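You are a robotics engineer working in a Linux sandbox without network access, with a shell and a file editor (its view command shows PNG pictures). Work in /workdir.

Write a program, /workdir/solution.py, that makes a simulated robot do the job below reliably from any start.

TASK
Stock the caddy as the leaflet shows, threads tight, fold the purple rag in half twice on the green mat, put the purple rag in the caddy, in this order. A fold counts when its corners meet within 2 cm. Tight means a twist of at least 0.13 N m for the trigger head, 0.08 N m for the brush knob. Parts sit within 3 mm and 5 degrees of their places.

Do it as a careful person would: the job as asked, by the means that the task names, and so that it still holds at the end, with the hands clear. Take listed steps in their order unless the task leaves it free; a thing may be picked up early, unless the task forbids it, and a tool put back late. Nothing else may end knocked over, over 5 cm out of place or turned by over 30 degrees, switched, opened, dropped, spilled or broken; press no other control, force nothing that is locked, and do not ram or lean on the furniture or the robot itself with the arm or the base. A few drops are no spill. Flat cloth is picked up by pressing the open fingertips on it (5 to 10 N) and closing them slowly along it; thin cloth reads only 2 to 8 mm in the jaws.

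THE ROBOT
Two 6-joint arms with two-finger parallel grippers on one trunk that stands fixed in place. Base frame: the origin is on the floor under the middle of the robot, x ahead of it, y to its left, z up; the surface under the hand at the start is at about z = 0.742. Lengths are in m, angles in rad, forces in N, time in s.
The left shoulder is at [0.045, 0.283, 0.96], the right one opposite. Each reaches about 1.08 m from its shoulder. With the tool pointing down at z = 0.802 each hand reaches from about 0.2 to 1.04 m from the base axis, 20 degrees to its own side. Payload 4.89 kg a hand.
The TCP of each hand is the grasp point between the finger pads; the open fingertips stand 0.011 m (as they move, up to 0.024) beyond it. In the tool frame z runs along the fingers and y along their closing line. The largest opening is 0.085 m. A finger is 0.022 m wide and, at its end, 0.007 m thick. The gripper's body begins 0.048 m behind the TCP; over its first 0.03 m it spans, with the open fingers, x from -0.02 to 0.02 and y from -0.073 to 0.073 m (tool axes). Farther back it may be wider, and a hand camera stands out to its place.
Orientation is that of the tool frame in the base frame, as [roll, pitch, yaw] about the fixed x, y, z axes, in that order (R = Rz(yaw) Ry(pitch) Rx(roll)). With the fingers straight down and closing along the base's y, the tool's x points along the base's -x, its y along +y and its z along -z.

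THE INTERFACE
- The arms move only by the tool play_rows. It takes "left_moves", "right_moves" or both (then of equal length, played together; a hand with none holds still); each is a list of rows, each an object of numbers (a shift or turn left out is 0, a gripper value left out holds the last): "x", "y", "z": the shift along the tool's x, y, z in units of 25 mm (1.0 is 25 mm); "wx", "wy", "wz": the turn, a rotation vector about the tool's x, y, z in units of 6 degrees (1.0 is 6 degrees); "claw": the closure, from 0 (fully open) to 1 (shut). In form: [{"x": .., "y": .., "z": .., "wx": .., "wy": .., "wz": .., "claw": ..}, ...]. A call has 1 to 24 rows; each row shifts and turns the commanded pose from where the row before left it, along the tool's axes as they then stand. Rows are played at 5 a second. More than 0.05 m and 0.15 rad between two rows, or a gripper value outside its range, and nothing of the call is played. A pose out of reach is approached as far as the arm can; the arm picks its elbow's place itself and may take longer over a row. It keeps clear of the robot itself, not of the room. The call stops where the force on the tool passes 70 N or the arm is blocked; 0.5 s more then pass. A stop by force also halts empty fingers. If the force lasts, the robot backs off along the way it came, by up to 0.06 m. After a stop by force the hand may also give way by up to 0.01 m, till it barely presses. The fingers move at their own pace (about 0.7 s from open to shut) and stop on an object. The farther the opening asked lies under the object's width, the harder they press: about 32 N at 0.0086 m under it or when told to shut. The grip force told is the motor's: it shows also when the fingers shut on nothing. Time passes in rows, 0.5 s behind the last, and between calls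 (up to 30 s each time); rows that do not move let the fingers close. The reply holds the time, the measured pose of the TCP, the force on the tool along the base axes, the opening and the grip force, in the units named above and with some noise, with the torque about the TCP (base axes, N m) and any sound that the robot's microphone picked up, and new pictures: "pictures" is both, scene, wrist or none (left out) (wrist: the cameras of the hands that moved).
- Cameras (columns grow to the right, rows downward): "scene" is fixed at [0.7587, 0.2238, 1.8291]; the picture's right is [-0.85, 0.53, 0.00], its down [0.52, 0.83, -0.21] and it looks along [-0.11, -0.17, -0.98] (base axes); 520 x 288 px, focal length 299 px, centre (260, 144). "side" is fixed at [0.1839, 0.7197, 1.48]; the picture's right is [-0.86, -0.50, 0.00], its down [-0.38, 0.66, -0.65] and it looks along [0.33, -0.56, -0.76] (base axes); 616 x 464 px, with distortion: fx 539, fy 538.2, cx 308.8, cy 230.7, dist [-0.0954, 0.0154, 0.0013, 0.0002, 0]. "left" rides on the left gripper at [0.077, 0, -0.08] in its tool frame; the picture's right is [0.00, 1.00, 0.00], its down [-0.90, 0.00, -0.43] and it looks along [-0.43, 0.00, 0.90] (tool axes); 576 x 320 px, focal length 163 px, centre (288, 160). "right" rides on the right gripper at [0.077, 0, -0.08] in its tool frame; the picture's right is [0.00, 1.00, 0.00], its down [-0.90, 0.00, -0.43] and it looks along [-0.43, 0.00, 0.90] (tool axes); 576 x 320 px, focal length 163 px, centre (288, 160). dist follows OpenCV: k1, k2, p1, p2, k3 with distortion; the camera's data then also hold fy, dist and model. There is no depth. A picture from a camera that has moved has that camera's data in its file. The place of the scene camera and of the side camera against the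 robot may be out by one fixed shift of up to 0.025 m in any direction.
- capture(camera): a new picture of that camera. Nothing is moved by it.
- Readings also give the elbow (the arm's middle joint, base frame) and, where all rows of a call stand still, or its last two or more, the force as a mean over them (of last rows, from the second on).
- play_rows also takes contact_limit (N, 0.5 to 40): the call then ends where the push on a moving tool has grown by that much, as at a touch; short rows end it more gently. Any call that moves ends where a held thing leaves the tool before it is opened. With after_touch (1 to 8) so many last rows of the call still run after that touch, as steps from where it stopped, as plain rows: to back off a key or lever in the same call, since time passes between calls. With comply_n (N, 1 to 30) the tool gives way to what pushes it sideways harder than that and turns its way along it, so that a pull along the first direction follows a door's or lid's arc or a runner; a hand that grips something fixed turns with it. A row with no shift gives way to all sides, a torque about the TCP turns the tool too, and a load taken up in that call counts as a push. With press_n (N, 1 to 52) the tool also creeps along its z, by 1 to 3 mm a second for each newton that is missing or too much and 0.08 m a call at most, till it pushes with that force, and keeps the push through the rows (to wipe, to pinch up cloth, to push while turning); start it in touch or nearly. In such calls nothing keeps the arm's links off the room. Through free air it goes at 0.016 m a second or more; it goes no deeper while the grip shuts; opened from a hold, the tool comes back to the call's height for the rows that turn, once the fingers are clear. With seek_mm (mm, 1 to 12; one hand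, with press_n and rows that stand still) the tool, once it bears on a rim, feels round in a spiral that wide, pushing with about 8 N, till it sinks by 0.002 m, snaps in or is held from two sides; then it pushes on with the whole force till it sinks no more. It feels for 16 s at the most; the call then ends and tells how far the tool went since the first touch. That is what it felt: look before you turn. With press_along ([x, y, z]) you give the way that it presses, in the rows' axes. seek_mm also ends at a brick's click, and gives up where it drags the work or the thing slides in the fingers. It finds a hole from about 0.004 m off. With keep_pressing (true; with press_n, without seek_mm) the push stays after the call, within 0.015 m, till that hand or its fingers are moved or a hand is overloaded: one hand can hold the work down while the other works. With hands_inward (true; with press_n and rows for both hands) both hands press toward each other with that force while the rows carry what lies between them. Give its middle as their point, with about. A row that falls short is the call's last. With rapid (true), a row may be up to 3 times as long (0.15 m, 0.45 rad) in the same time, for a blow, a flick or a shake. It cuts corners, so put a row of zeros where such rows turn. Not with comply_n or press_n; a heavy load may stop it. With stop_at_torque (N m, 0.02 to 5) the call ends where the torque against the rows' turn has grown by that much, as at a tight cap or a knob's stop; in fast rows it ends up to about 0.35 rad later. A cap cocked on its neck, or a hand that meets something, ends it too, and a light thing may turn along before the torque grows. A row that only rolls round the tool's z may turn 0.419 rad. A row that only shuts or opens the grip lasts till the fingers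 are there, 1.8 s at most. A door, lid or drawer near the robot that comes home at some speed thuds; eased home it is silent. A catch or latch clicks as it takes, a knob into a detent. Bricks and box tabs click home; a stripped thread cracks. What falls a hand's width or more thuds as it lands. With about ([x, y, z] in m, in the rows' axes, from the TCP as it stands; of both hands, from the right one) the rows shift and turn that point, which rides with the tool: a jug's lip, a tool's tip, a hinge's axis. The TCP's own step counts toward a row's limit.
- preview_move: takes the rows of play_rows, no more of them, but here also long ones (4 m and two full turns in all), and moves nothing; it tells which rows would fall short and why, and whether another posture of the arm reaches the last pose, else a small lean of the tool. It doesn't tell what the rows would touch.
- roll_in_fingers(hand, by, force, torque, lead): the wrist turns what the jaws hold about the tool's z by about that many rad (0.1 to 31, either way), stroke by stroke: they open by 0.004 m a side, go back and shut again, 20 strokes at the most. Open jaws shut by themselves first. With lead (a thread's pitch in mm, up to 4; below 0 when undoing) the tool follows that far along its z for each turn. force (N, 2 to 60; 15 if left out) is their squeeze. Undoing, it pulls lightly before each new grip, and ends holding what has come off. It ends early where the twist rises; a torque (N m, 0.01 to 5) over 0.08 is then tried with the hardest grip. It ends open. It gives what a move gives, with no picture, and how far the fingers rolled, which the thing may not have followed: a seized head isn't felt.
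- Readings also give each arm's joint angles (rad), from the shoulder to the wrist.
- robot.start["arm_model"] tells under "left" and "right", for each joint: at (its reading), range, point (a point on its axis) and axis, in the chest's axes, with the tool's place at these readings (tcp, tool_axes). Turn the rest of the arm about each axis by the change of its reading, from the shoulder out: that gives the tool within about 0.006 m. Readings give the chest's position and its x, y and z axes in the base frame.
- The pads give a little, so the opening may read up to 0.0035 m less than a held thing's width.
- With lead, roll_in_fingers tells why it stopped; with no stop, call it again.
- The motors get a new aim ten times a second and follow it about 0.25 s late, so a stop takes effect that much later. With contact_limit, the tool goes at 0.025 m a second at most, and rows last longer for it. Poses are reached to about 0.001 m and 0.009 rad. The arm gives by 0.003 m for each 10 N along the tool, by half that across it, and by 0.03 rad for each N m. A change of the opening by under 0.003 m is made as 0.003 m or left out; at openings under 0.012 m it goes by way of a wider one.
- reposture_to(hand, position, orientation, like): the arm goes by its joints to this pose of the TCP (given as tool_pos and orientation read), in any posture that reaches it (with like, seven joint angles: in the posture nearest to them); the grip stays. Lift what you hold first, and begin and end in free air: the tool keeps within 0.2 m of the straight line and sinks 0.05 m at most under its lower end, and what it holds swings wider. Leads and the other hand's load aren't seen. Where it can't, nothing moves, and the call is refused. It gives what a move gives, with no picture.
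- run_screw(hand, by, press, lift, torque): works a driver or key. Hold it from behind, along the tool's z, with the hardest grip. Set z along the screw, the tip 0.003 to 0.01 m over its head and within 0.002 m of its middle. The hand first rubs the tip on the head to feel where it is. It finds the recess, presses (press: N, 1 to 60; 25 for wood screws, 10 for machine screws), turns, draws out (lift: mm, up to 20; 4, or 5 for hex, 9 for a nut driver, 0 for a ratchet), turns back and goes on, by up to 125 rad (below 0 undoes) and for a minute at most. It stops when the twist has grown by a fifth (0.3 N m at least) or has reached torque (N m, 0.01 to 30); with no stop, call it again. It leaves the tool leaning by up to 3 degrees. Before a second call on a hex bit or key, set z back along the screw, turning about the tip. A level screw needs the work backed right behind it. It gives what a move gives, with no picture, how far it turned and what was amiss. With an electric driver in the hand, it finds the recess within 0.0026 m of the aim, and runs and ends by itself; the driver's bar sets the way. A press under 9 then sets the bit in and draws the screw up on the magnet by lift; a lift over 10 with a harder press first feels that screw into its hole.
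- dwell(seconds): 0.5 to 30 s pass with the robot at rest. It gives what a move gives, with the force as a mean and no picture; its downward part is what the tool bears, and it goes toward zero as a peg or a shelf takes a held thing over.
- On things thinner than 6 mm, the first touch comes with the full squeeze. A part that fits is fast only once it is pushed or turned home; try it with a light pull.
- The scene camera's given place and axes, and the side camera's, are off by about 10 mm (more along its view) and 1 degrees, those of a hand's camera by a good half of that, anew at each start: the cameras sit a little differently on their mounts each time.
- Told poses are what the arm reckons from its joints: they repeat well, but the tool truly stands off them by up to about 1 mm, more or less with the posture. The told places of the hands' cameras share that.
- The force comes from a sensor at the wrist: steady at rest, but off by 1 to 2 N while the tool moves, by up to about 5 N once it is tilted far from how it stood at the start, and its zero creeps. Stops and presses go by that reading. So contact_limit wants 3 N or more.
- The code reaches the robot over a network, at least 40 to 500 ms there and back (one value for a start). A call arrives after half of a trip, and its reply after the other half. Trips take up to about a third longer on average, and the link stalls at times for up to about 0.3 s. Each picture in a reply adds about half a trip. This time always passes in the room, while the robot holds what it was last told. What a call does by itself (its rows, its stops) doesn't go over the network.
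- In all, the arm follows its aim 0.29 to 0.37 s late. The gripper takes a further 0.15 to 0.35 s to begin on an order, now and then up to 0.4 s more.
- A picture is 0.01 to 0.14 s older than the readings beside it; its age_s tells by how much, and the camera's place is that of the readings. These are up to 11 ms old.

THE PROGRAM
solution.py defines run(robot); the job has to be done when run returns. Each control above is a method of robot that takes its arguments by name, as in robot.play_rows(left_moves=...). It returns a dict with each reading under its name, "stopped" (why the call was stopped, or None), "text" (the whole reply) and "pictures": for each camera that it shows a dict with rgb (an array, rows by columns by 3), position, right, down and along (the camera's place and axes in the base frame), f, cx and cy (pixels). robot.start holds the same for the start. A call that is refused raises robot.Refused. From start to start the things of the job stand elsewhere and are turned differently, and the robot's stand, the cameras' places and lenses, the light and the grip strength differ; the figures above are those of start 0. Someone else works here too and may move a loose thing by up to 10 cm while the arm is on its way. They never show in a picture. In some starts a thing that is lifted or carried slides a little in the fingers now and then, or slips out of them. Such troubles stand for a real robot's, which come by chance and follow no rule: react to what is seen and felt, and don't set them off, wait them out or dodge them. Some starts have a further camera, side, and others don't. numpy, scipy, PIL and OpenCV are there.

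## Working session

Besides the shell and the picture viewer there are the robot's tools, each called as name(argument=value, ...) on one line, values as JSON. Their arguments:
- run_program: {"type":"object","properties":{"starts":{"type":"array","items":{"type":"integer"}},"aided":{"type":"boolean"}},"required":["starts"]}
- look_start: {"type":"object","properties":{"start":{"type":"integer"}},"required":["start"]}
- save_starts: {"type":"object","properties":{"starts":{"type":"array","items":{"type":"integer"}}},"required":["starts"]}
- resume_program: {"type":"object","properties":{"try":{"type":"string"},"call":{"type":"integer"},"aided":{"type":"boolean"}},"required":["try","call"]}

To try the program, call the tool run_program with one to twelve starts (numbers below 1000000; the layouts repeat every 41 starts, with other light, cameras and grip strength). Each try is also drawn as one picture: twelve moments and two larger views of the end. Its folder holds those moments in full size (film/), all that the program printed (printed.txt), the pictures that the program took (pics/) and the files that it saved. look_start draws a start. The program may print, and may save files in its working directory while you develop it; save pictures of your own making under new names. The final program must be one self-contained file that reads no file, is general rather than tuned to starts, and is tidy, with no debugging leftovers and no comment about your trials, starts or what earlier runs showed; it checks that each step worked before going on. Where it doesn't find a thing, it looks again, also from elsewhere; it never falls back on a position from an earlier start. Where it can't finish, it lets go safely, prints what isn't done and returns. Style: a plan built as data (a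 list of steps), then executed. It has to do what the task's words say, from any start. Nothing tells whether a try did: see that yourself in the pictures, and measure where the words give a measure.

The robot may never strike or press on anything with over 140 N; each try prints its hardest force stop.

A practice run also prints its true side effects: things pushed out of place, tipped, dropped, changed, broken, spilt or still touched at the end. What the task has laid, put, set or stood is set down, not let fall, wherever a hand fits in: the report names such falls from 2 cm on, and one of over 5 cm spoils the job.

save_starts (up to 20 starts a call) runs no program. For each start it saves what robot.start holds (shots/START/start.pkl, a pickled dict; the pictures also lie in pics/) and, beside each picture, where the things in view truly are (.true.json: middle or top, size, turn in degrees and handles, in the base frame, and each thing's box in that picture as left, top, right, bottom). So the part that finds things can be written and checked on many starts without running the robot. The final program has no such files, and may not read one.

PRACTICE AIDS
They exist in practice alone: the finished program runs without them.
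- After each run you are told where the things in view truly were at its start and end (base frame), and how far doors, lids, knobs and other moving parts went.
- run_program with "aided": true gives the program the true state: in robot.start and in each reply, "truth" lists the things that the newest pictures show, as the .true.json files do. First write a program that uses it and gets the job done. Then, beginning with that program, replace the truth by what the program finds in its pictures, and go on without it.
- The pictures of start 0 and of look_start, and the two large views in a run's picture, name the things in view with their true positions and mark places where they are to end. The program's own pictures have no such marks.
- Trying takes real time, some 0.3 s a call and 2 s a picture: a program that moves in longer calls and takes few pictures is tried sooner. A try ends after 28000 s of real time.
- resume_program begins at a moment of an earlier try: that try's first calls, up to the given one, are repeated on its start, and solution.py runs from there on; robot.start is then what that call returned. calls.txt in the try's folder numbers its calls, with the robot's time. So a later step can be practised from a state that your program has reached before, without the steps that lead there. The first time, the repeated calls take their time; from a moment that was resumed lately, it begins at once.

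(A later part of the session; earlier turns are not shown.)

```bash
cd /workdir; cat src/20_arm.py src/42_kinds.py
```

```text
# ---------------------------------------------------------------- arms

FULL_OPENING = 0.085
ROW_SHIFT, ROW_TURN = 0.025, math.radians(6)
MAX_ROWS = 24
WRIST_RANGE = 2.9
LIMB_RADIUS = 0.075
CRUISE = TABLE + 0.21
MIRROR = np.diag([1.0, -1.0, 1.0])


def finger_reach(opening):
    """How far the fingertips stand beyond the TCP at this opening."""
    return float(np.interp(opening, [0, 0.017, 0.038, 0.059, 0.085], [0.024, 0.0243, 0.0227, 0.0189, 0.0107]))


class Kinematics:
    """The elbow-up posture of one arm, with lengths taken from the robot's own model."""

    def __init__(self, start, side):
        model = start["arm_model"][side]
        self.flip = np.eye(3) if side == "left" else MIRROR
        point = (np.array(model["point"]) + start["chest position"]) @ self.flip
        tcp = (np.array(model["tcp"]) + start["chest position"]) @ self.flip
        across = np.array(model["axis"][1]) @ self.flip
        along_wrist = np.array(model["axis"][5]) @ self.flip

        def in_plane(v):
            return norm(v - across * (v @ across))

        centre = point[5] + along_wrist * ((point[6] - point[5]) @ along_wrist)
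        self.base = point[0]
        self.upper, self.fore = in_plane(point[3] - point[1]), in_plane(point[4] - point[3])
        self.link, self.hand = in_plane(centre - point[4]), norm(tcp - centre)
        self.offset = abs((centre - self.base) @ across)
        self.shoulder = self.base @ self.flip

    def solve(self, pose):
        """(reach to spare, wrist roll, wrist bend, points along the arm) for a TCP pose."""
        z, x = self.flip @ pose.R[:, 2], self.flip @ pose.R[:, 0]
        centre = self.flip @ pose.p - self.hand * z
        v = centre - self.base
        pan = -bearing(v) - math.asin(min(1.0, self.offset / math.hypot(v[0], v[1])))
        across, out = np.array([math.sin(pan), math.cos(pan), 0.0]), heading(-pan)
        link = unit(np.cross(z, across))
        wrist = v - self.link * link
        r, h = wrist @ out, wrist[2]
        span = math.hypot(r, h)
        cosine = (self.upper ** 2 + span ** 2 - self.fore ** 2) / (2 * self.upper * span)
        rise = math.atan2(h, r) + math.acos(np.clip(cosine, -1, 1))
        elbow = self.base + self.upper * (math.cos(rise) * out + math.sin(rise) * UP)
        roll = math.atan2(np.cross(-link, x) @ -z, -link @ x)
        points = np.array([elbow, self.base + r * out + h * UP, self.base + wrist, centre]) @ self.flip
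        spare = min(self.upper + self.fore - span, span - 0.2)
        return spare, roll, math.asin(np.clip(z @ across, -1, 1)), points

    def limbs(self, pose):
        """Points along the arm, from the shoulder to the wrist."""
        joints = np.vstack([self.shoulder, self.solve(pose)[3]])
        return np.vstack([np.linspace(a, b, 2 + int(norm(b - a) / 0.05))[1:] for a, b in zip(joints, joints[1:])])

    def reaches(self, pose, spare=0.006):
        left, roll, bend, _ = self.solve(pose)
        return left > spare and abs(roll) < WRIST_RANGE and abs(bend) < 1.2

    def pulled_in(self, pose, spare=0.008):
        """The pose, drawn toward the shoulder or away from it as far as it must be to lie within reach."""
        outward = unit((pose.p - self.shoulder) * [1, 1, 0])
        for _ in range(3):
            left, _, _, points = self.solve(pose)
            pose = pose.shifted(outward * max(0.0, spare - left) * np.sign(0.5 - norm(points[1] - self.shoulder)))
        return pose

    def upright(self, point, roll):
        """The pose with the fingers down at this point, or as near as can be, and the wrist rolled this far."""
        pose = self.pulled_in(Pose(point, fingers_down()), 0.012)
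        rolls = {yaw: self.solve(Pose(pose.p, fingers_down(yaw)))[1] for yaw in np.radians(np.arange(-180, 180, 5))}
        return Pose(pose.p, fingers_down(min(rolls, key=lambda yaw: abs(rolls[yaw] - roll))))


@dataclass
class Load:
    """What a hand holds, and the least opening that shows it is still there.

    A rigid part also has its kind, its pose in the tool frame, and the pose from which it was taken; cloth hangs down.
    """
    name: str
    least: float
    kind: "Kind" = None
    pose: Pose = None
    origin: Pose = None
    hang: float = 0.0

    @property
    def points(self):
        return self.pose(self.kind.shape.vertices) if self.kind else np.array([[0, 0, self.hang]])


class Arm:
    """One arm: its latest readings, and rows that take its tool from pose to pose."""

    def __init__(self, body, side):
        self.body, self.side = body, side
        self.kin = Kinematics(body.robot.start, side)
        self.mount, self.cast = Pose(), (MAT_TINT, 4.5)
        self.load = None

    def reading(self, name):
        return self.body.readings[f"{self.side}_{name}"]

    @property
    def pose(self):
        return Pose(self.reading("tool_pos"), Rotation.from_euler("xyz", self.reading("orientation")).as_matrix())

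    @property
    def opening(self):
        return self.reading("width")

    @property
    def force(self):
        return np.array(self.reading("contact_force"))

    @property
    def moment(self):
        return np.array(self.reading("moment"))

    @property
    def held(self):
        """The pose of the part in the hand."""
        return self.pose @ self.load.pose

    def holding(self, pose):
        """The pose of the tool that puts the part in the hand at this pose."""
        return pose @ self.load.pose.inverse()

    @property
    def roll(self):
        return self.kin.solve(self.pose)[1]

    def look(self):
        return View(self.body.call("capture", camera=self.side)["pictures"][self.side], self)

    def between(self, a, b):
        """Poses from a to b as a function of 0..1, rolling the way the wrist's range allows."""
        lean = swing(a.axis, b.axis)
        lean_vector, twist = turn_vector(lean), turn_vector((lean @ a.R).T @ b.R)[2]

        def path(t, roll):
            return Pose(a.p + t * (b.p - a.p), turn(lean_vector * t) @ a.R @ yawed(roll * t))

        rolls = np.unwrap([self.kin.solve(path(t, twist))[1] for t in np.linspace(0, 1, 5)])
        if abs(rolls[-1]) > math.pi:
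            twist -= math.copysign(2 * math.pi, twist)
        return (lambda t: path(t, twist)), math.hypot(norm(lean_vector), twist)

    def rows(self, poses, start=None):
        """The rows that step through these poses."""
        rows, last = [], start or self.pose
        for pose in poses:
            step = last.inverse() @ pose
            values = [*(step.p / ROW_SHIFT), *(turn_vector(step.R) / ROW_TURN)]
            rows.append(dict(zip(("x", "y", "z", "wx", "wy", "wz"), map(float, values))))
            last = pose
        return rows

    def play(self, rows, **options):
        return self.body.play({self: rows}, **options)

    def move(self, *poses, **options):
        """Go through these poses; tells whether the arm got there without a stop."""
        return self.body.move({self: poses}, **options)

    def aloft(self, pose):
        """The pose, raised till the wrist, the hand and its load pass over everything on the table."""
        points = gripper_shape(self.opening).vertices
        if self.load:
            points = np.vstack([points, self.load.points])
        lowest = min(pose(points)[:, 2].min(), self.kin.solve(pose)[3][1:, 2].min() - LIMB_RADIUS)
        return pose.raised(max(0.0, CRUISE - lowest))

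    def route(self, goal):
        """Poses that lead up, across and down to the goal."""
        start, stride = self.pose, 0.038
        path, angle = self.between(start, goal)
        count = math.ceil(max(norm(goal.p - start.p) / stride, angle / 0.13, 1))
        level = [self.aloft(path(t)) for t in np.linspace(0, 1, count + 1)]
        up, down = ([end.at_height(z) for z in np.arange(end.p[2], top.p[2], stride)[1:]]
                    for end, top in ((start, level[0]), (goal, level[-1])))
        return [self.kin.pulled_in(pose) for pose in up + level + down[::-1]] + [goal]

    def travel(self, goal):
        self.body.travel({self: goal})

    def shift(self, by, **options):
        return self.move(self.pose.shifted(by), **options)

    def rest(self, rows=2, **options):
        return self.play([{"x": 0.0}] * rows, **options)

    def set_opening(self, opening):
        self.play([{"claw": float(np.clip(1 - opening / FULL_OPENING, 0, 1))}])


class Body:
    """Both arms, and the calls that move them."""

    def __init__(self, robot):
        self.robot, self.readings = robot, dict(robot.start)
        self.left, self.right = self.arms = [Arm(self, side) for side in SIDES]

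    def other(self, arm):
        return self.right if arm is self.left else self.left

    def call(self, name, **arguments):
        try:
            reply = getattr(self.robot, name)(**arguments)
        except self.robot.Refused as refusal:
            raise Trouble(f"the robot refused a move ({refusal})") from None
        self.readings.update(reply)
        return reply

    def play(self, rows, **options):
        """Play the rows of one arm or of both; tells whether they all ran."""
        for first in range(0, max(map(len, rows.values())), MAX_ROWS):
            moves = {f"{arm.side}_moves": part[first:first + MAX_ROWS] for arm, part in rows.items()}
            stopped = self.call("play_rows", **moves, **options)["stopped"]
            for arm in rows:
                if arm.load and (arm.opening < arm.load.least or f"({arm.side} hand): the held thing left" in (stopped or "")):
                    load, arm.load = arm.load, None
                    raise Trouble(f"the {load.name} slipped from the {arm.side} hand")
            if stopped:
                return False
        return True

    def move(self, routes, step=0.045, spin=0.14, **options):
        """Take each arm through its poses, leg by leg together, by at most step and spin a row."""
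        poses = {arm: [arm.pose] for arm in routes}
        for leg in range(max(map(len, routes.values()))):
            paths, count = {}, 1
            for arm, route in routes.items():
                a, b = poses[arm][-1], route[min(leg, len(route) - 1)]
                paths[arm], angle = arm.between(a, b)
                count = max(count, math.ceil(norm(b.p - a.p) / step), math.ceil(angle / spin))
            for arm, path in paths.items():
                poses[arm] += [path((i + 1) / count) for i in range(count)]
        return self.play({arm: arm.rows(way[1:]) for arm, way in poses.items()}, **options)

    def travel(self, goals):
        """Take these arms over everything to their goals; cloth that slides off an empty hand only makes them pause."""
        for _ in range(3):
            ran = self.move({arm: arm.route(goal) for arm, goal in goals.items()})
            if ran and all(norm(arm.pose.p - goal.p) < 0.03 for arm, goal in goals.items()):
                return
            trace("NOT THERE", self.readings["text"][:300])  #D
            if not ran and "the held thing left" not in self.readings["stopped"]:
                break
        raise Trouble(f"an arm was stopped on its way ({self.readings['stopped'] or 'it fell short'})")

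    def park(self, *arms):
        """Take these arms out of the way, unless they are already."""
        goals = {arm: Pose([0.36, 0.56, 1.05] @ arm.kin.flip, fingers_down()) for arm in arms}
        if any(norm(arm.pose.p - goal.p) > 0.01 for arm, goal in goals.items()):
            self.travel(goals)

    def nearest(self, point):
        return min(self.arms, key=lambda arm: norm(point - arm.kin.shoulder))


# ---------------------------------------------------------------- kinds of things

def likeness_table():
    """How far a pixel of one colour (column) speaks for a surface of another (row)."""
    table = np.eye(len(COLOURS))
    for surface, pixel, worth in (("grey", "grey", 0.5), ("green", "mat", 0.3), ("amber", "wood", 0.4), ("wood", "amber", 0.5),
                                  ("orange", "amber", 0.4), ("grey", "amber", 0.4), ("grey", "beige", 0.2)):
        table[COLOURS.index(surface), COLOURS.index(pixel)] = worth
    return table


LIKENESS = likeness_table()


def end_for_end(shape):
    return Pose(UP * shape.height, turn([math.pi, 0, 0]))


def half_turn(shape):
    return Pose(2 * shape.middle * [1, 1, 0], yawed(math.pi))


@dataclass
class Hold:
    """Where the pads may close on a thing, in mm: the height on its axis and its width there.

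    The fingertips pass the axis by beyond, and leave a gap on each side on the way in.
    Facings are turns about the axis, in degrees; at 0 the jaws close along the thing's y.
    """
    height: float
    width: float
    beyond: float
    gap: float = 10
    facings: tuple = (0,)


@dataclass(eq=False)
class Grip:
    """A pose of the tool in a thing's frame, with the thing's width there and the opening for the way in."""
    pose: Pose
    width: float
    opening: float
    rank: int


@dataclass(eq=False)
class Kind:
    """A thing of the job: its shape, the colours that give it away, and how it may be held.

    Symmetry counts the turns about its axis that leave it alike (0: round). Twins are poses that are
    easily taken for its own. A flat thing always lies as it should. Holds are listed best first.
    Its ends may look alike even though one of them is closed. The jaws are told to close by squeeze under its width.
    """
    name: str
    shape: Shape
    telling: tuple
    symmetry: int = 0
    holds: tuple = ()
    twins: tuple = ()
    flat: bool = False
    ends_alike: bool = False
    closed_end: bool = False
    squeeze: float = FULL_OPENING

    def __post_init__(self):
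        shape, random = self.shape, np.random.default_rng(0)
        bare = shape.depth(shape.skin + 0.5 * MM * shape.skin_normals) > 0
        each = 60 // len(shape.solids)
        self.probes = np.concatenate([random.permutation(np.flatnonzero(bare & (shape.skin_owner == i)))[:each]
                                      for i in range(len(shape.solids))])
        looks = np.array([colour_table(*solid.colours) for solid in shape.solids])[shape.skin_owner[self.probes]]
        self.looks = np.clip(looks @ LIKENESS, 0, 1)

    def grips(self):
        """All the grips that its holds allow, with the fingers slanting to its axis by steps of 15 degrees."""
        grips = []
        for rank, hold in enumerate(self.holds):
            width, opening = hold.width * MM, min(FULL_OPENING, (hold.width + 2 * hold.gap) * MM)
            for facing, slant in itertools.product(np.radians(hold.facings), np.radians(np.arange(-150, 151, 15))):
                R = yawed(facing) @ turn([0, slant, 0]) @ fingers_down()
                pose = Pose(UP * hold.height * MM + R[:, 2] * (hold.beyond * MM - finger_reach(width)), R)
                points = np.vstack([pose.local(self.shape.surface) + UP * back for back in (0, 0.015, 0.03)])
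                if gripper_shape(opening).depth(points).min() > MM:
                    grips.append(Grip(pose, width, opening, rank))
        return grips

    def alike(self, steps=24):
        """The turns about its axis that change nothing."""
        count = self.symmetry or steps
        return [Pose(R=yawed(2 * math.pi * i / count)) for i in range(count)]

    def gap(self, a, b):
        """About how far its parts lie apart between two poses."""
        ends = np.array([[0, 0, 0], [0, 0, self.shape.height]])
        spin = abs(wrap((a.inverse() @ b).yaw, 2 * math.pi / self.symmetry)) if self.symmetry else 0
        return max(np.linalg.norm(a(ends) - b(ends), axis=1).max(), spin * self.shape.radius / 2)


green_mat = Kind("green mat", MAT, ("mat",), 2, flat=True)
caddy = Kind("caddy", CADDY, ("blue",), 1, twins=(half_turn(CADDY),), flat=True)
rack = Kind("rack", RACK, ("wood",), 1, twins=(half_turn(RACK),), flat=True)
bottle = Kind("bottle", BOTTLE, ("green",), 4, (Hold(78, 48.4, 12), Hold(40, 48.4, 12)))
tube = Kind("dip tube", TUBE, ("white",), 0, (Hold(124.5, 24.8, 3),), (end_for_end(TUBE),))
trigger = Kind("trigger head", TRIGGER, ("green", "white"), 1,
               (Hold(55, 18, 8, facings=(0, 180)), Hold(16, 33.8, 6, 4, range(0, 360, 10))))
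brush = Kind("brush", BRUSH, ("wood",), 2, (Hold(20, 69, 0, 8), Hold(17, 69, -8, 8), Hold(24, 35.2, 6, facings=(90,))),
             (end_for_end(BRUSH),))
knob = Kind("brush knob", KNOB, ("red",), 0, (Hold(17, 27.7, 7, 8), Hold(12.6, 27.7, 5, 8)), ends_alike=True, closed_end=True)
handle = Kind("roller handle", HANDLE, ("orange",), 0, (Hold(136, 23.6, 11), Hold(108, 23.6, 11), Hold(20, 20.8, 10)), (end_for_end(HANDLE),))
roll = Kind("lint roll", ROLL, ("white", "amber", "wood"), 0, (Hold(62, 39.1, 12), Hold(38, 39.1, 10)), ends_alike=True, squeeze=0.005)
cover = Kind("roll cover", COVER, ("amber",), 0, (Hold(62, 46.1, 12), Hold(38, 46.1, 10)), ends_alike=True, closed_end=True, squeeze=0.0045)
PARTS = (bottle, handle, cover, brush, knob, tube, trigger, roll)
```

```bash
cd /workdir; cat src/65_rag.py; cat dev/x1.py dev/x4.py; sed -n '/^class Stow/,$p' bak/src_030/70_cloth.py
```

```text
# ---------------------------------------------------------------- seeing the rag

RAG_SIDES = np.array([0.276, 0.292])
LAYER = 0.004
BITE_GAP, PRESSED_LAYER, FINGER = 0.0065, 0.0033, 0.007
AHEAD, LEFT = heading(0), heading(math.pi / 2)


class Outline:
    """An outline on the table, counter-clockwise, with the axes of the least rectangle round it."""

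    def __init__(self, points, views=()):
        self.points, flat = points * [1, 1, 0] + UP * TABLE, points[:, :2].astype(np.float32)
        self.views, self.area = views, cv2.contourArea(flat)
        middle, _, degrees = cv2.minAreaRect(flat)
        self.middle, self.axes = np.r_[middle, TABLE], [heading(math.radians(degrees + 90 * i)) for i in range(4)]

    @classmethod
    def planned(cls, place, length, width):
        corners = place(oblong(length, width, 0))
        return cls(np.vstack([np.linspace(a, b, 60, endpoint=False) for a, b in zip(corners, np.roll(corners, -1, 0))]))

    def axis(self, toward):
        return max(self.axes, key=lambda axis: axis @ toward)

    def corner(self, a, b):
        """Where the sides that face the directions a and b meet."""
        apex = self.points[(self.points @ (a + b)).argmax()]
        near = self.points[np.linalg.norm(self.points - apex, axis=1) < 0.025] - apex
        return apex + a * (near @ a).max() + b * (near @ b).max()

    def spans(self, toward):
        """Its length along the axis nearest to this direction, and across that, each at both ends."""
        a = self.axis(toward)
        b = np.cross(UP, a)
        return np.array([[(self.corner(u, side) - self.corner(-u, side)) @ u for side in (v, -v)] for u, v in ((a, b), (b, a))])

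    def measures(self, toward, size, under, over, fill=0.93):
        """Whether it is a rectangle of this size, along this direction and across, within these bounds."""
        spans = self.spans(toward)
        excess = spans - np.array(size)[:, None]
        trace("    measures", (spans * 1000).round().ravel(), (np.array(size) * 1000).round(), round(self.area / spans.mean(1).prod(), 3))  #D
        return (excess > -under).all() and (excess < np.array(over)[:, None]).all() and self.area > fill * spans.mean(1).prod()

    def bite(self, tip, opening, layers):
        """The upright fingertips, moved along their closing line till one stands outside the nearer edge, and tipped to bring it low."""
        local = tip.local(self.points)
        crossings = np.r_[local[abs(local[:, 0]) < 0.012, 1], 1.0]
        nearest = crossings[abs(crossings).argmin()]
        if abs(nearest) > opening:
            return tip
        outward = np.sign(nearest) * tip.R[:, 1]
        edge = (np.sign(nearest) * crossings[abs(crossings - nearest) < 0.012]).max()
        tipped = swing(UP, UP * (opening + FINGER) + outward * PRESSED_LAYER * layers)
        return Pose(tip.p + outward * (edge + BITE_GAP - opening / 2), tipped @ tip.R)

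    def hems(self):
        """Stretches between two sharp corners that may be one side of the rag, likelier where the stripes run out across them.

        Gives (likelihood, both ends); an end is a point a little inside the corner and the way in which the side leaves it.
        """
        def smooth(values, width):
            return ndimage.gaussian_filter1d(values, width, axis=0, mode="wrap")

        points = smooth(self.points, 1.5)
        steps = np.linalg.norm(points - np.roll(points, 1, 0), axis=1)
        ahead, behind = (unit(np.roll(points, -reach, 0) - points) for reach in (12, -12))
        sharp = np.arctan2(np.cross(ahead, behind)[:, 2], -(ahead * behind).sum(1))
        inward = np.cross(UP, unit(ahead - behind))
        shades = np.stack([sample(view.light, view.project(points + 0.01 * inward + LAYER * UP)) for view in self.views], 1)
        ripple = smooth(abs(smooth(shades, 1) - smooth(shades, 2)).mean(1), 5)
        striped = np.minimum(ripple / np.percentile(ripple, 75), 1)
        corners = np.flatnonzero((sharp == ndimage.maximum_filter1d(sharp, 21, mode="wrap")) & (sharp > 0.5))
        found = []
        for i, j in itertools.permutations(corners, 2):
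            stretch = (i + np.arange(1, (j - i) % len(points))) % len(points)
            length, bends = steps[stretch].sum(), (sharp[np.intersect1d(stretch, corners)] ** 2).sum()
            if 0.2 < length < 0.35 and norm(points[j] - points[i]) > 0.17:
                ends = [(points[k] + 0.022 * inward[k], unit(points[(k + way) % len(points)] - points[k])) for k, way in ((i, 22), (j, -22))]
                likelihood = np.minimum(sharp[[i, j]], 1.4).sum() + 2 * striped[stretch].mean() - 0.4 * bends - 12 * abs(length - 0.265)
                found.append((likelihood, ends))
        return found


def rag_outline(bench, views, height):
    """The outline of the largest purple patch, taken to lie at this height over the table; None if there is none."""
    plan = bench.mat(plan_grid(*[np.arange(low - 0.12, high, 0.002) for low, high in BENCH.T], height))
    for view, thing in itertools.product(views, bench.others()):
        view.labels[view.silhouette(thing.shape, thing.pose, 2) & ~view.mask("purple")] = UNSEEN
    mask = mostly(views, plan, lambda view: view.mask("purple")).astype(np.uint8)
    for operation in (cv2.MORPH_CLOSE, cv2.MORPH_OPEN):
        mask = cv2.morphologyEx(mask, operation, np.ones((3, 3)))
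    contours = cv2.findContours(mask, cv2.RETR_EXTERNAL, cv2.CHAIN_APPROX_NONE)[0]
    outline = max((Outline(plan[contour[:, 0, 1], contour[:, 0, 0]], views) for contour in contours), key=lambda it: it.area, default=None)
    return outline if outline and outline.area > 0.005 else None


def look_at_rag(bench, layers=1):
    """The rag's outline, seen by both hands from right above it; if it isn't there, the whole bench is searched."""
    for attempt in range(5):
        if bench.rag:
            middle, goals = bench.rag.middle, {}
            for arm, aside in zip(bench.body.arms, (0.13, -0.13)):
                goals[arm] = arm.kin.pulled_in(Pose(middle + LEFT * aside + UP * 0.29, fingers_down()), 0.015)
            bench.body.travel(goals)
            bench.rag = rag_outline(bench, [arm.look() for arm in bench.body.arms], LAYER * max(1, 0.7 * layers))
            trace("rag", bench.rag)  #D
            if bench.rag and norm(bench.rag.middle - middle) < 0.05:
                return bench.rag
        if not bench.rag:
            bench.rag = rag_outline(bench, bench.tour(-0.025 * (attempt % 3)), LAYER)
    raise Trouble("the rag is not to be found")


class Clear:
    def __str__(self): return "clear"
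    def recover(self,bench):
        for arm in bench.body.arms: arm.load=None
    def do(self,bench):
        for step in STOCK:
            kind=step.kind
            if kind in bench.things and bench.mat.local(bench.things[kind].middle)[1]<0.14:
                c=choose_carry(bench,step); a=c.arm; goal=c.start@c.grip.pose; bench.body.park(bench.body.other(a))
                a.set_opening(c.grip.opening); up=goal.shifted(-0.06*goal.axis)
                bench.body.move({a:a.route(up)+[goal]}); a.set_opening(0); del bench.things[kind]
                a.move(a.pose.raised(0.16)); a.move(a.kin.pulled_in(Pose([min(bench.mat.p[0]-0.27,0.4),(0.5 if a.side=='left' else -0.5),1.08],a.pose.R))); a.set_opening(0.085)
        for step in STOCK: bench.seated[step.kind]=step.place
        bench.note(caddy,bench.things[caddy])
STOCK=PLAN[1:9]; CLOTH=PLAN[9:]


def corner_state():
    C=np.array(D.T['purple rag']['own_corners']); d=C[:,None]-C[None]
    return np.linalg.norm(d[...,:2],axis=2).max()*1000,np.linalg.norm(d,axis=2).max()*1000,np.sort((C[:,2]-TABLE)*1000).round().astype(int).tolist(),C
def trial(bench,rag,depth):
    body=bench.body; room=ClothRoom(bench); step=replace(PLAN[-1],depth=depth); real=bench.things[caddy]; rated=[]
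    front,edge=(rag.axis(t) for t,_ in bench.folds); R=yawed(bearing(front+edge)-math.pi/4)
    bench.things[caddy]=Sighting(CADDY,Pose(D.home-R@np.array(step.middle),R)); a,b=step.ways(bench,rag,0); bench.things[caddy]=real
    for arm,tw in itertools.product(body.arms,HALF_TURNS):
        g=room.gestures(arm,a,FULL_OPENING,[tw])+room.gestures(arm,b,0.055,[tw])
        if len(g)==2: rated.append((awkwardness(g),g))
    if not rated: trace('TRIAL','V%d'%(depth*1000),'NOWAY'); return
    taking,laying_in=min(rated,key=lambda r:r[0])[1]; arm=taking.arm; h0,s0,z0,C0=corner_state()
    try:
        pinch(body,[taking],FULL_OPENING,least=0.004); w=arm.opening*1000; perform(body,[taking],1); w2=arm.opening*1000
        arm.look(); hang=corner_state(); perform(body,[laying_in]); release(body,[arm],0.055)
    except Trouble as t:
        trace('TRIAL','V%d'%(depth*1000),'LOST',t); arm.load=None; release(body,[arm],0.05); return
    rag=look_at_rag(bench,4); h1,s1,z1,C1=corner_state(); g=unit(front+edge); off=(rag.middle-D.home)*1000
    trace('TRIAL','V%d'%(depth*1000),arm.side[0],'w %.1f %.1f | before %.0f hang %.0f after %.0f/%.0f'%(w,w2,h0,hang[1],h1,s1),z1,'off %.0f %.0f'%(off@g,off@np.cross(UP,g)),'span',(rag.spans(edge)*1000).round().ravel())
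def dev_plan(bench):
    globals()['CAP']=1800
    if main_carry(bench,[PLAN[0],Clear()]): return []
    D.n=int(bench.mat.p[0]*1e5)%3
    while time.time()-D.t0<1400:
        try:
            bench.troubles.clear()
            if main_carry(bench,CLOTH[:3]): break
            D.home=bench.rag.middle
            for _ in range(2):
                rag=look_at_rag(bench,4); D.n+=1
                if corner_state()[0]>24 or not lies_folded(bench,rag,2,0.007) or time.time()-D.t0>1550: break
                trial(bench,rag,(0.026,0.03,0.035)[D.n%3])
            if corner_state()[0]<35:
                trace('=====',PLAN[-1]); ok=globals()['lies_folded']; globals()['lies_folded']=lambda *a,**k:True
                try: PLAN[-1].do(bench)
                finally: globals()['lies_folded']=ok
                trace('STOWED %.0f/%.0f'%corner_state()[:2],corner_state()[2],(bench.things[caddy].pose.local(bench.rag.middle)[:2]*1000).round())
        except Trouble as t:
            trace('TROUBLE',t); free_hands(bench)
    return []
class Stow(RagStep):
    """Carry the folded rag by all its open edges, and lay it in the tray, which has this middle and size in the caddy."""
    middle: tuple
    size: tuple

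    def __str__(self):
        return "put the rag in the caddy"

    def ways(self, bench, rag, turned):
        """The ways to take the rag up, and to lay it down with its open edges facing this direction."""
        front, edge = (rag.axis(toward) for toward, _ in bench.folds)
        start = rag.corner(edge, front) - 0.03 * front - 0.026 * edge
        taking = [tips(start - back * edge + height * UP, -front, UP + lean * edge) for back, height, lean in ((0, 0, 0), (0.03, 0.1, 0.21), (0.06, 0.19, 0.21))]
        spin = swing(edge, turned) if edge @ turned > -0.99 else yawed(bearing(turned) - bearing(edge))
        end = bench.things[caddy].pose(self.middle) + 0.033 * turned + 0.043 * spin @ front
        laying_in = [Pose(end - back * turned + height * UP, spin @ taking[-1].R) for back, height in ((0.11, 0.19), (0.11, 0.125), (0.07, 0.09), (0, 0.016))]
        return taking, laying_in

    def choose(self, bench, rag):
        room, rated = ClothRoom(bench), []
        for arm, quarter in itertools.product(bench.body.arms, range(4)):
            turned = heading(bench.things[caddy].pose.yaw + quarter * math.pi / 2)
            taking, laying_in = self.ways(bench, rag, turned)
            for twist in HALF_TURNS:
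                gestures = room.gestures(arm, taking, 0.063, [twist], 4) + room.gestures(arm, laying_in, 0.05, [twist])
                if len(gestures) == 2:
                    rolls = [arm.kin.solve(gesture.poses[0])[1] for gesture in gestures]
                    gap = min(next(room.gaps(pose, 0.05))[2:].min() for pose in gestures[1].poses)
                    rated.append((awkwardness(gestures) + 0.05 * abs(rolls[1] - rolls[0]) - 20 * gap + 0.5 * (quarter == 3), gestures))
        if not rated:
            raise Undone("no hand can carry the rag from there to the caddy")
        return min(rated, key=lambda item: item[0])[1]

    def holds_rag(self, bench):
        """Look into the caddy, and tell whether the rag lies folded in its tray."""
        views = bench.see_caddy(bench.things[caddy].pose(self.middle))
        rag = rag_outline(bench, views, self.middle[2] + 3 * LAYER)
        bench.rag = rag or bench.rag
        trace("rag", rag)  #D
        inside = rag and (abs(bench.things[caddy].pose.local(rag.points) - self.middle)[:, :2] < np.array(self.size) / 2 + 0.006).all()
        return bool(inside) and rag.measures(AHEAD, [RAG_SIDES.mean() / 2] * 2, 0.03, (0.04, 0.04), 0.85)

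    def do(self, bench):
        if self.holds_rag(bench):
            return
        body, rag = bench.body, look_at_rag(bench, 4)
        if not lies_folded(bench, rag, 2, slack=0.005):
            raise Undone("the rag no longer lies folded")
        taking, laying_in = self.choose(bench, rag)
        trace("stow", [taking, laying_in])  #D
        arm, known = taking.arm, bench.things[caddy].pose
        pinch(body, [taking], 0.063, force=12, least=0.004)
        perform(body, [taking], 1)
        arm.load.hang = 0.15
        arm.travel(arm.kin.pulled_in(arm.aloft(laying_in.poses[0])))
        if bench.caddy_moved(arm.look()):
            moved = bench.things[caddy].pose @ known.inverse()
            laying_in.poses = [arm.kin.pulled_in(moved @ pose) for pose in laying_in.poses]
            arm.travel(arm.kin.pulled_in(arm.aloft(laying_in.poses[0])))
        perform(body, [laying_in])
        release(body, [arm], 0.05)
        if not self.holds_rag(bench):
            raise Trouble("the rag doesn't lie folded in the caddy")
        spin = yawed(laying_in.poses[-1].yaw - taking.poses[-1].yaw)
        pat(bench, *(bench.rag.axis(spin @ toward) for toward, _ in bench.folds))
```

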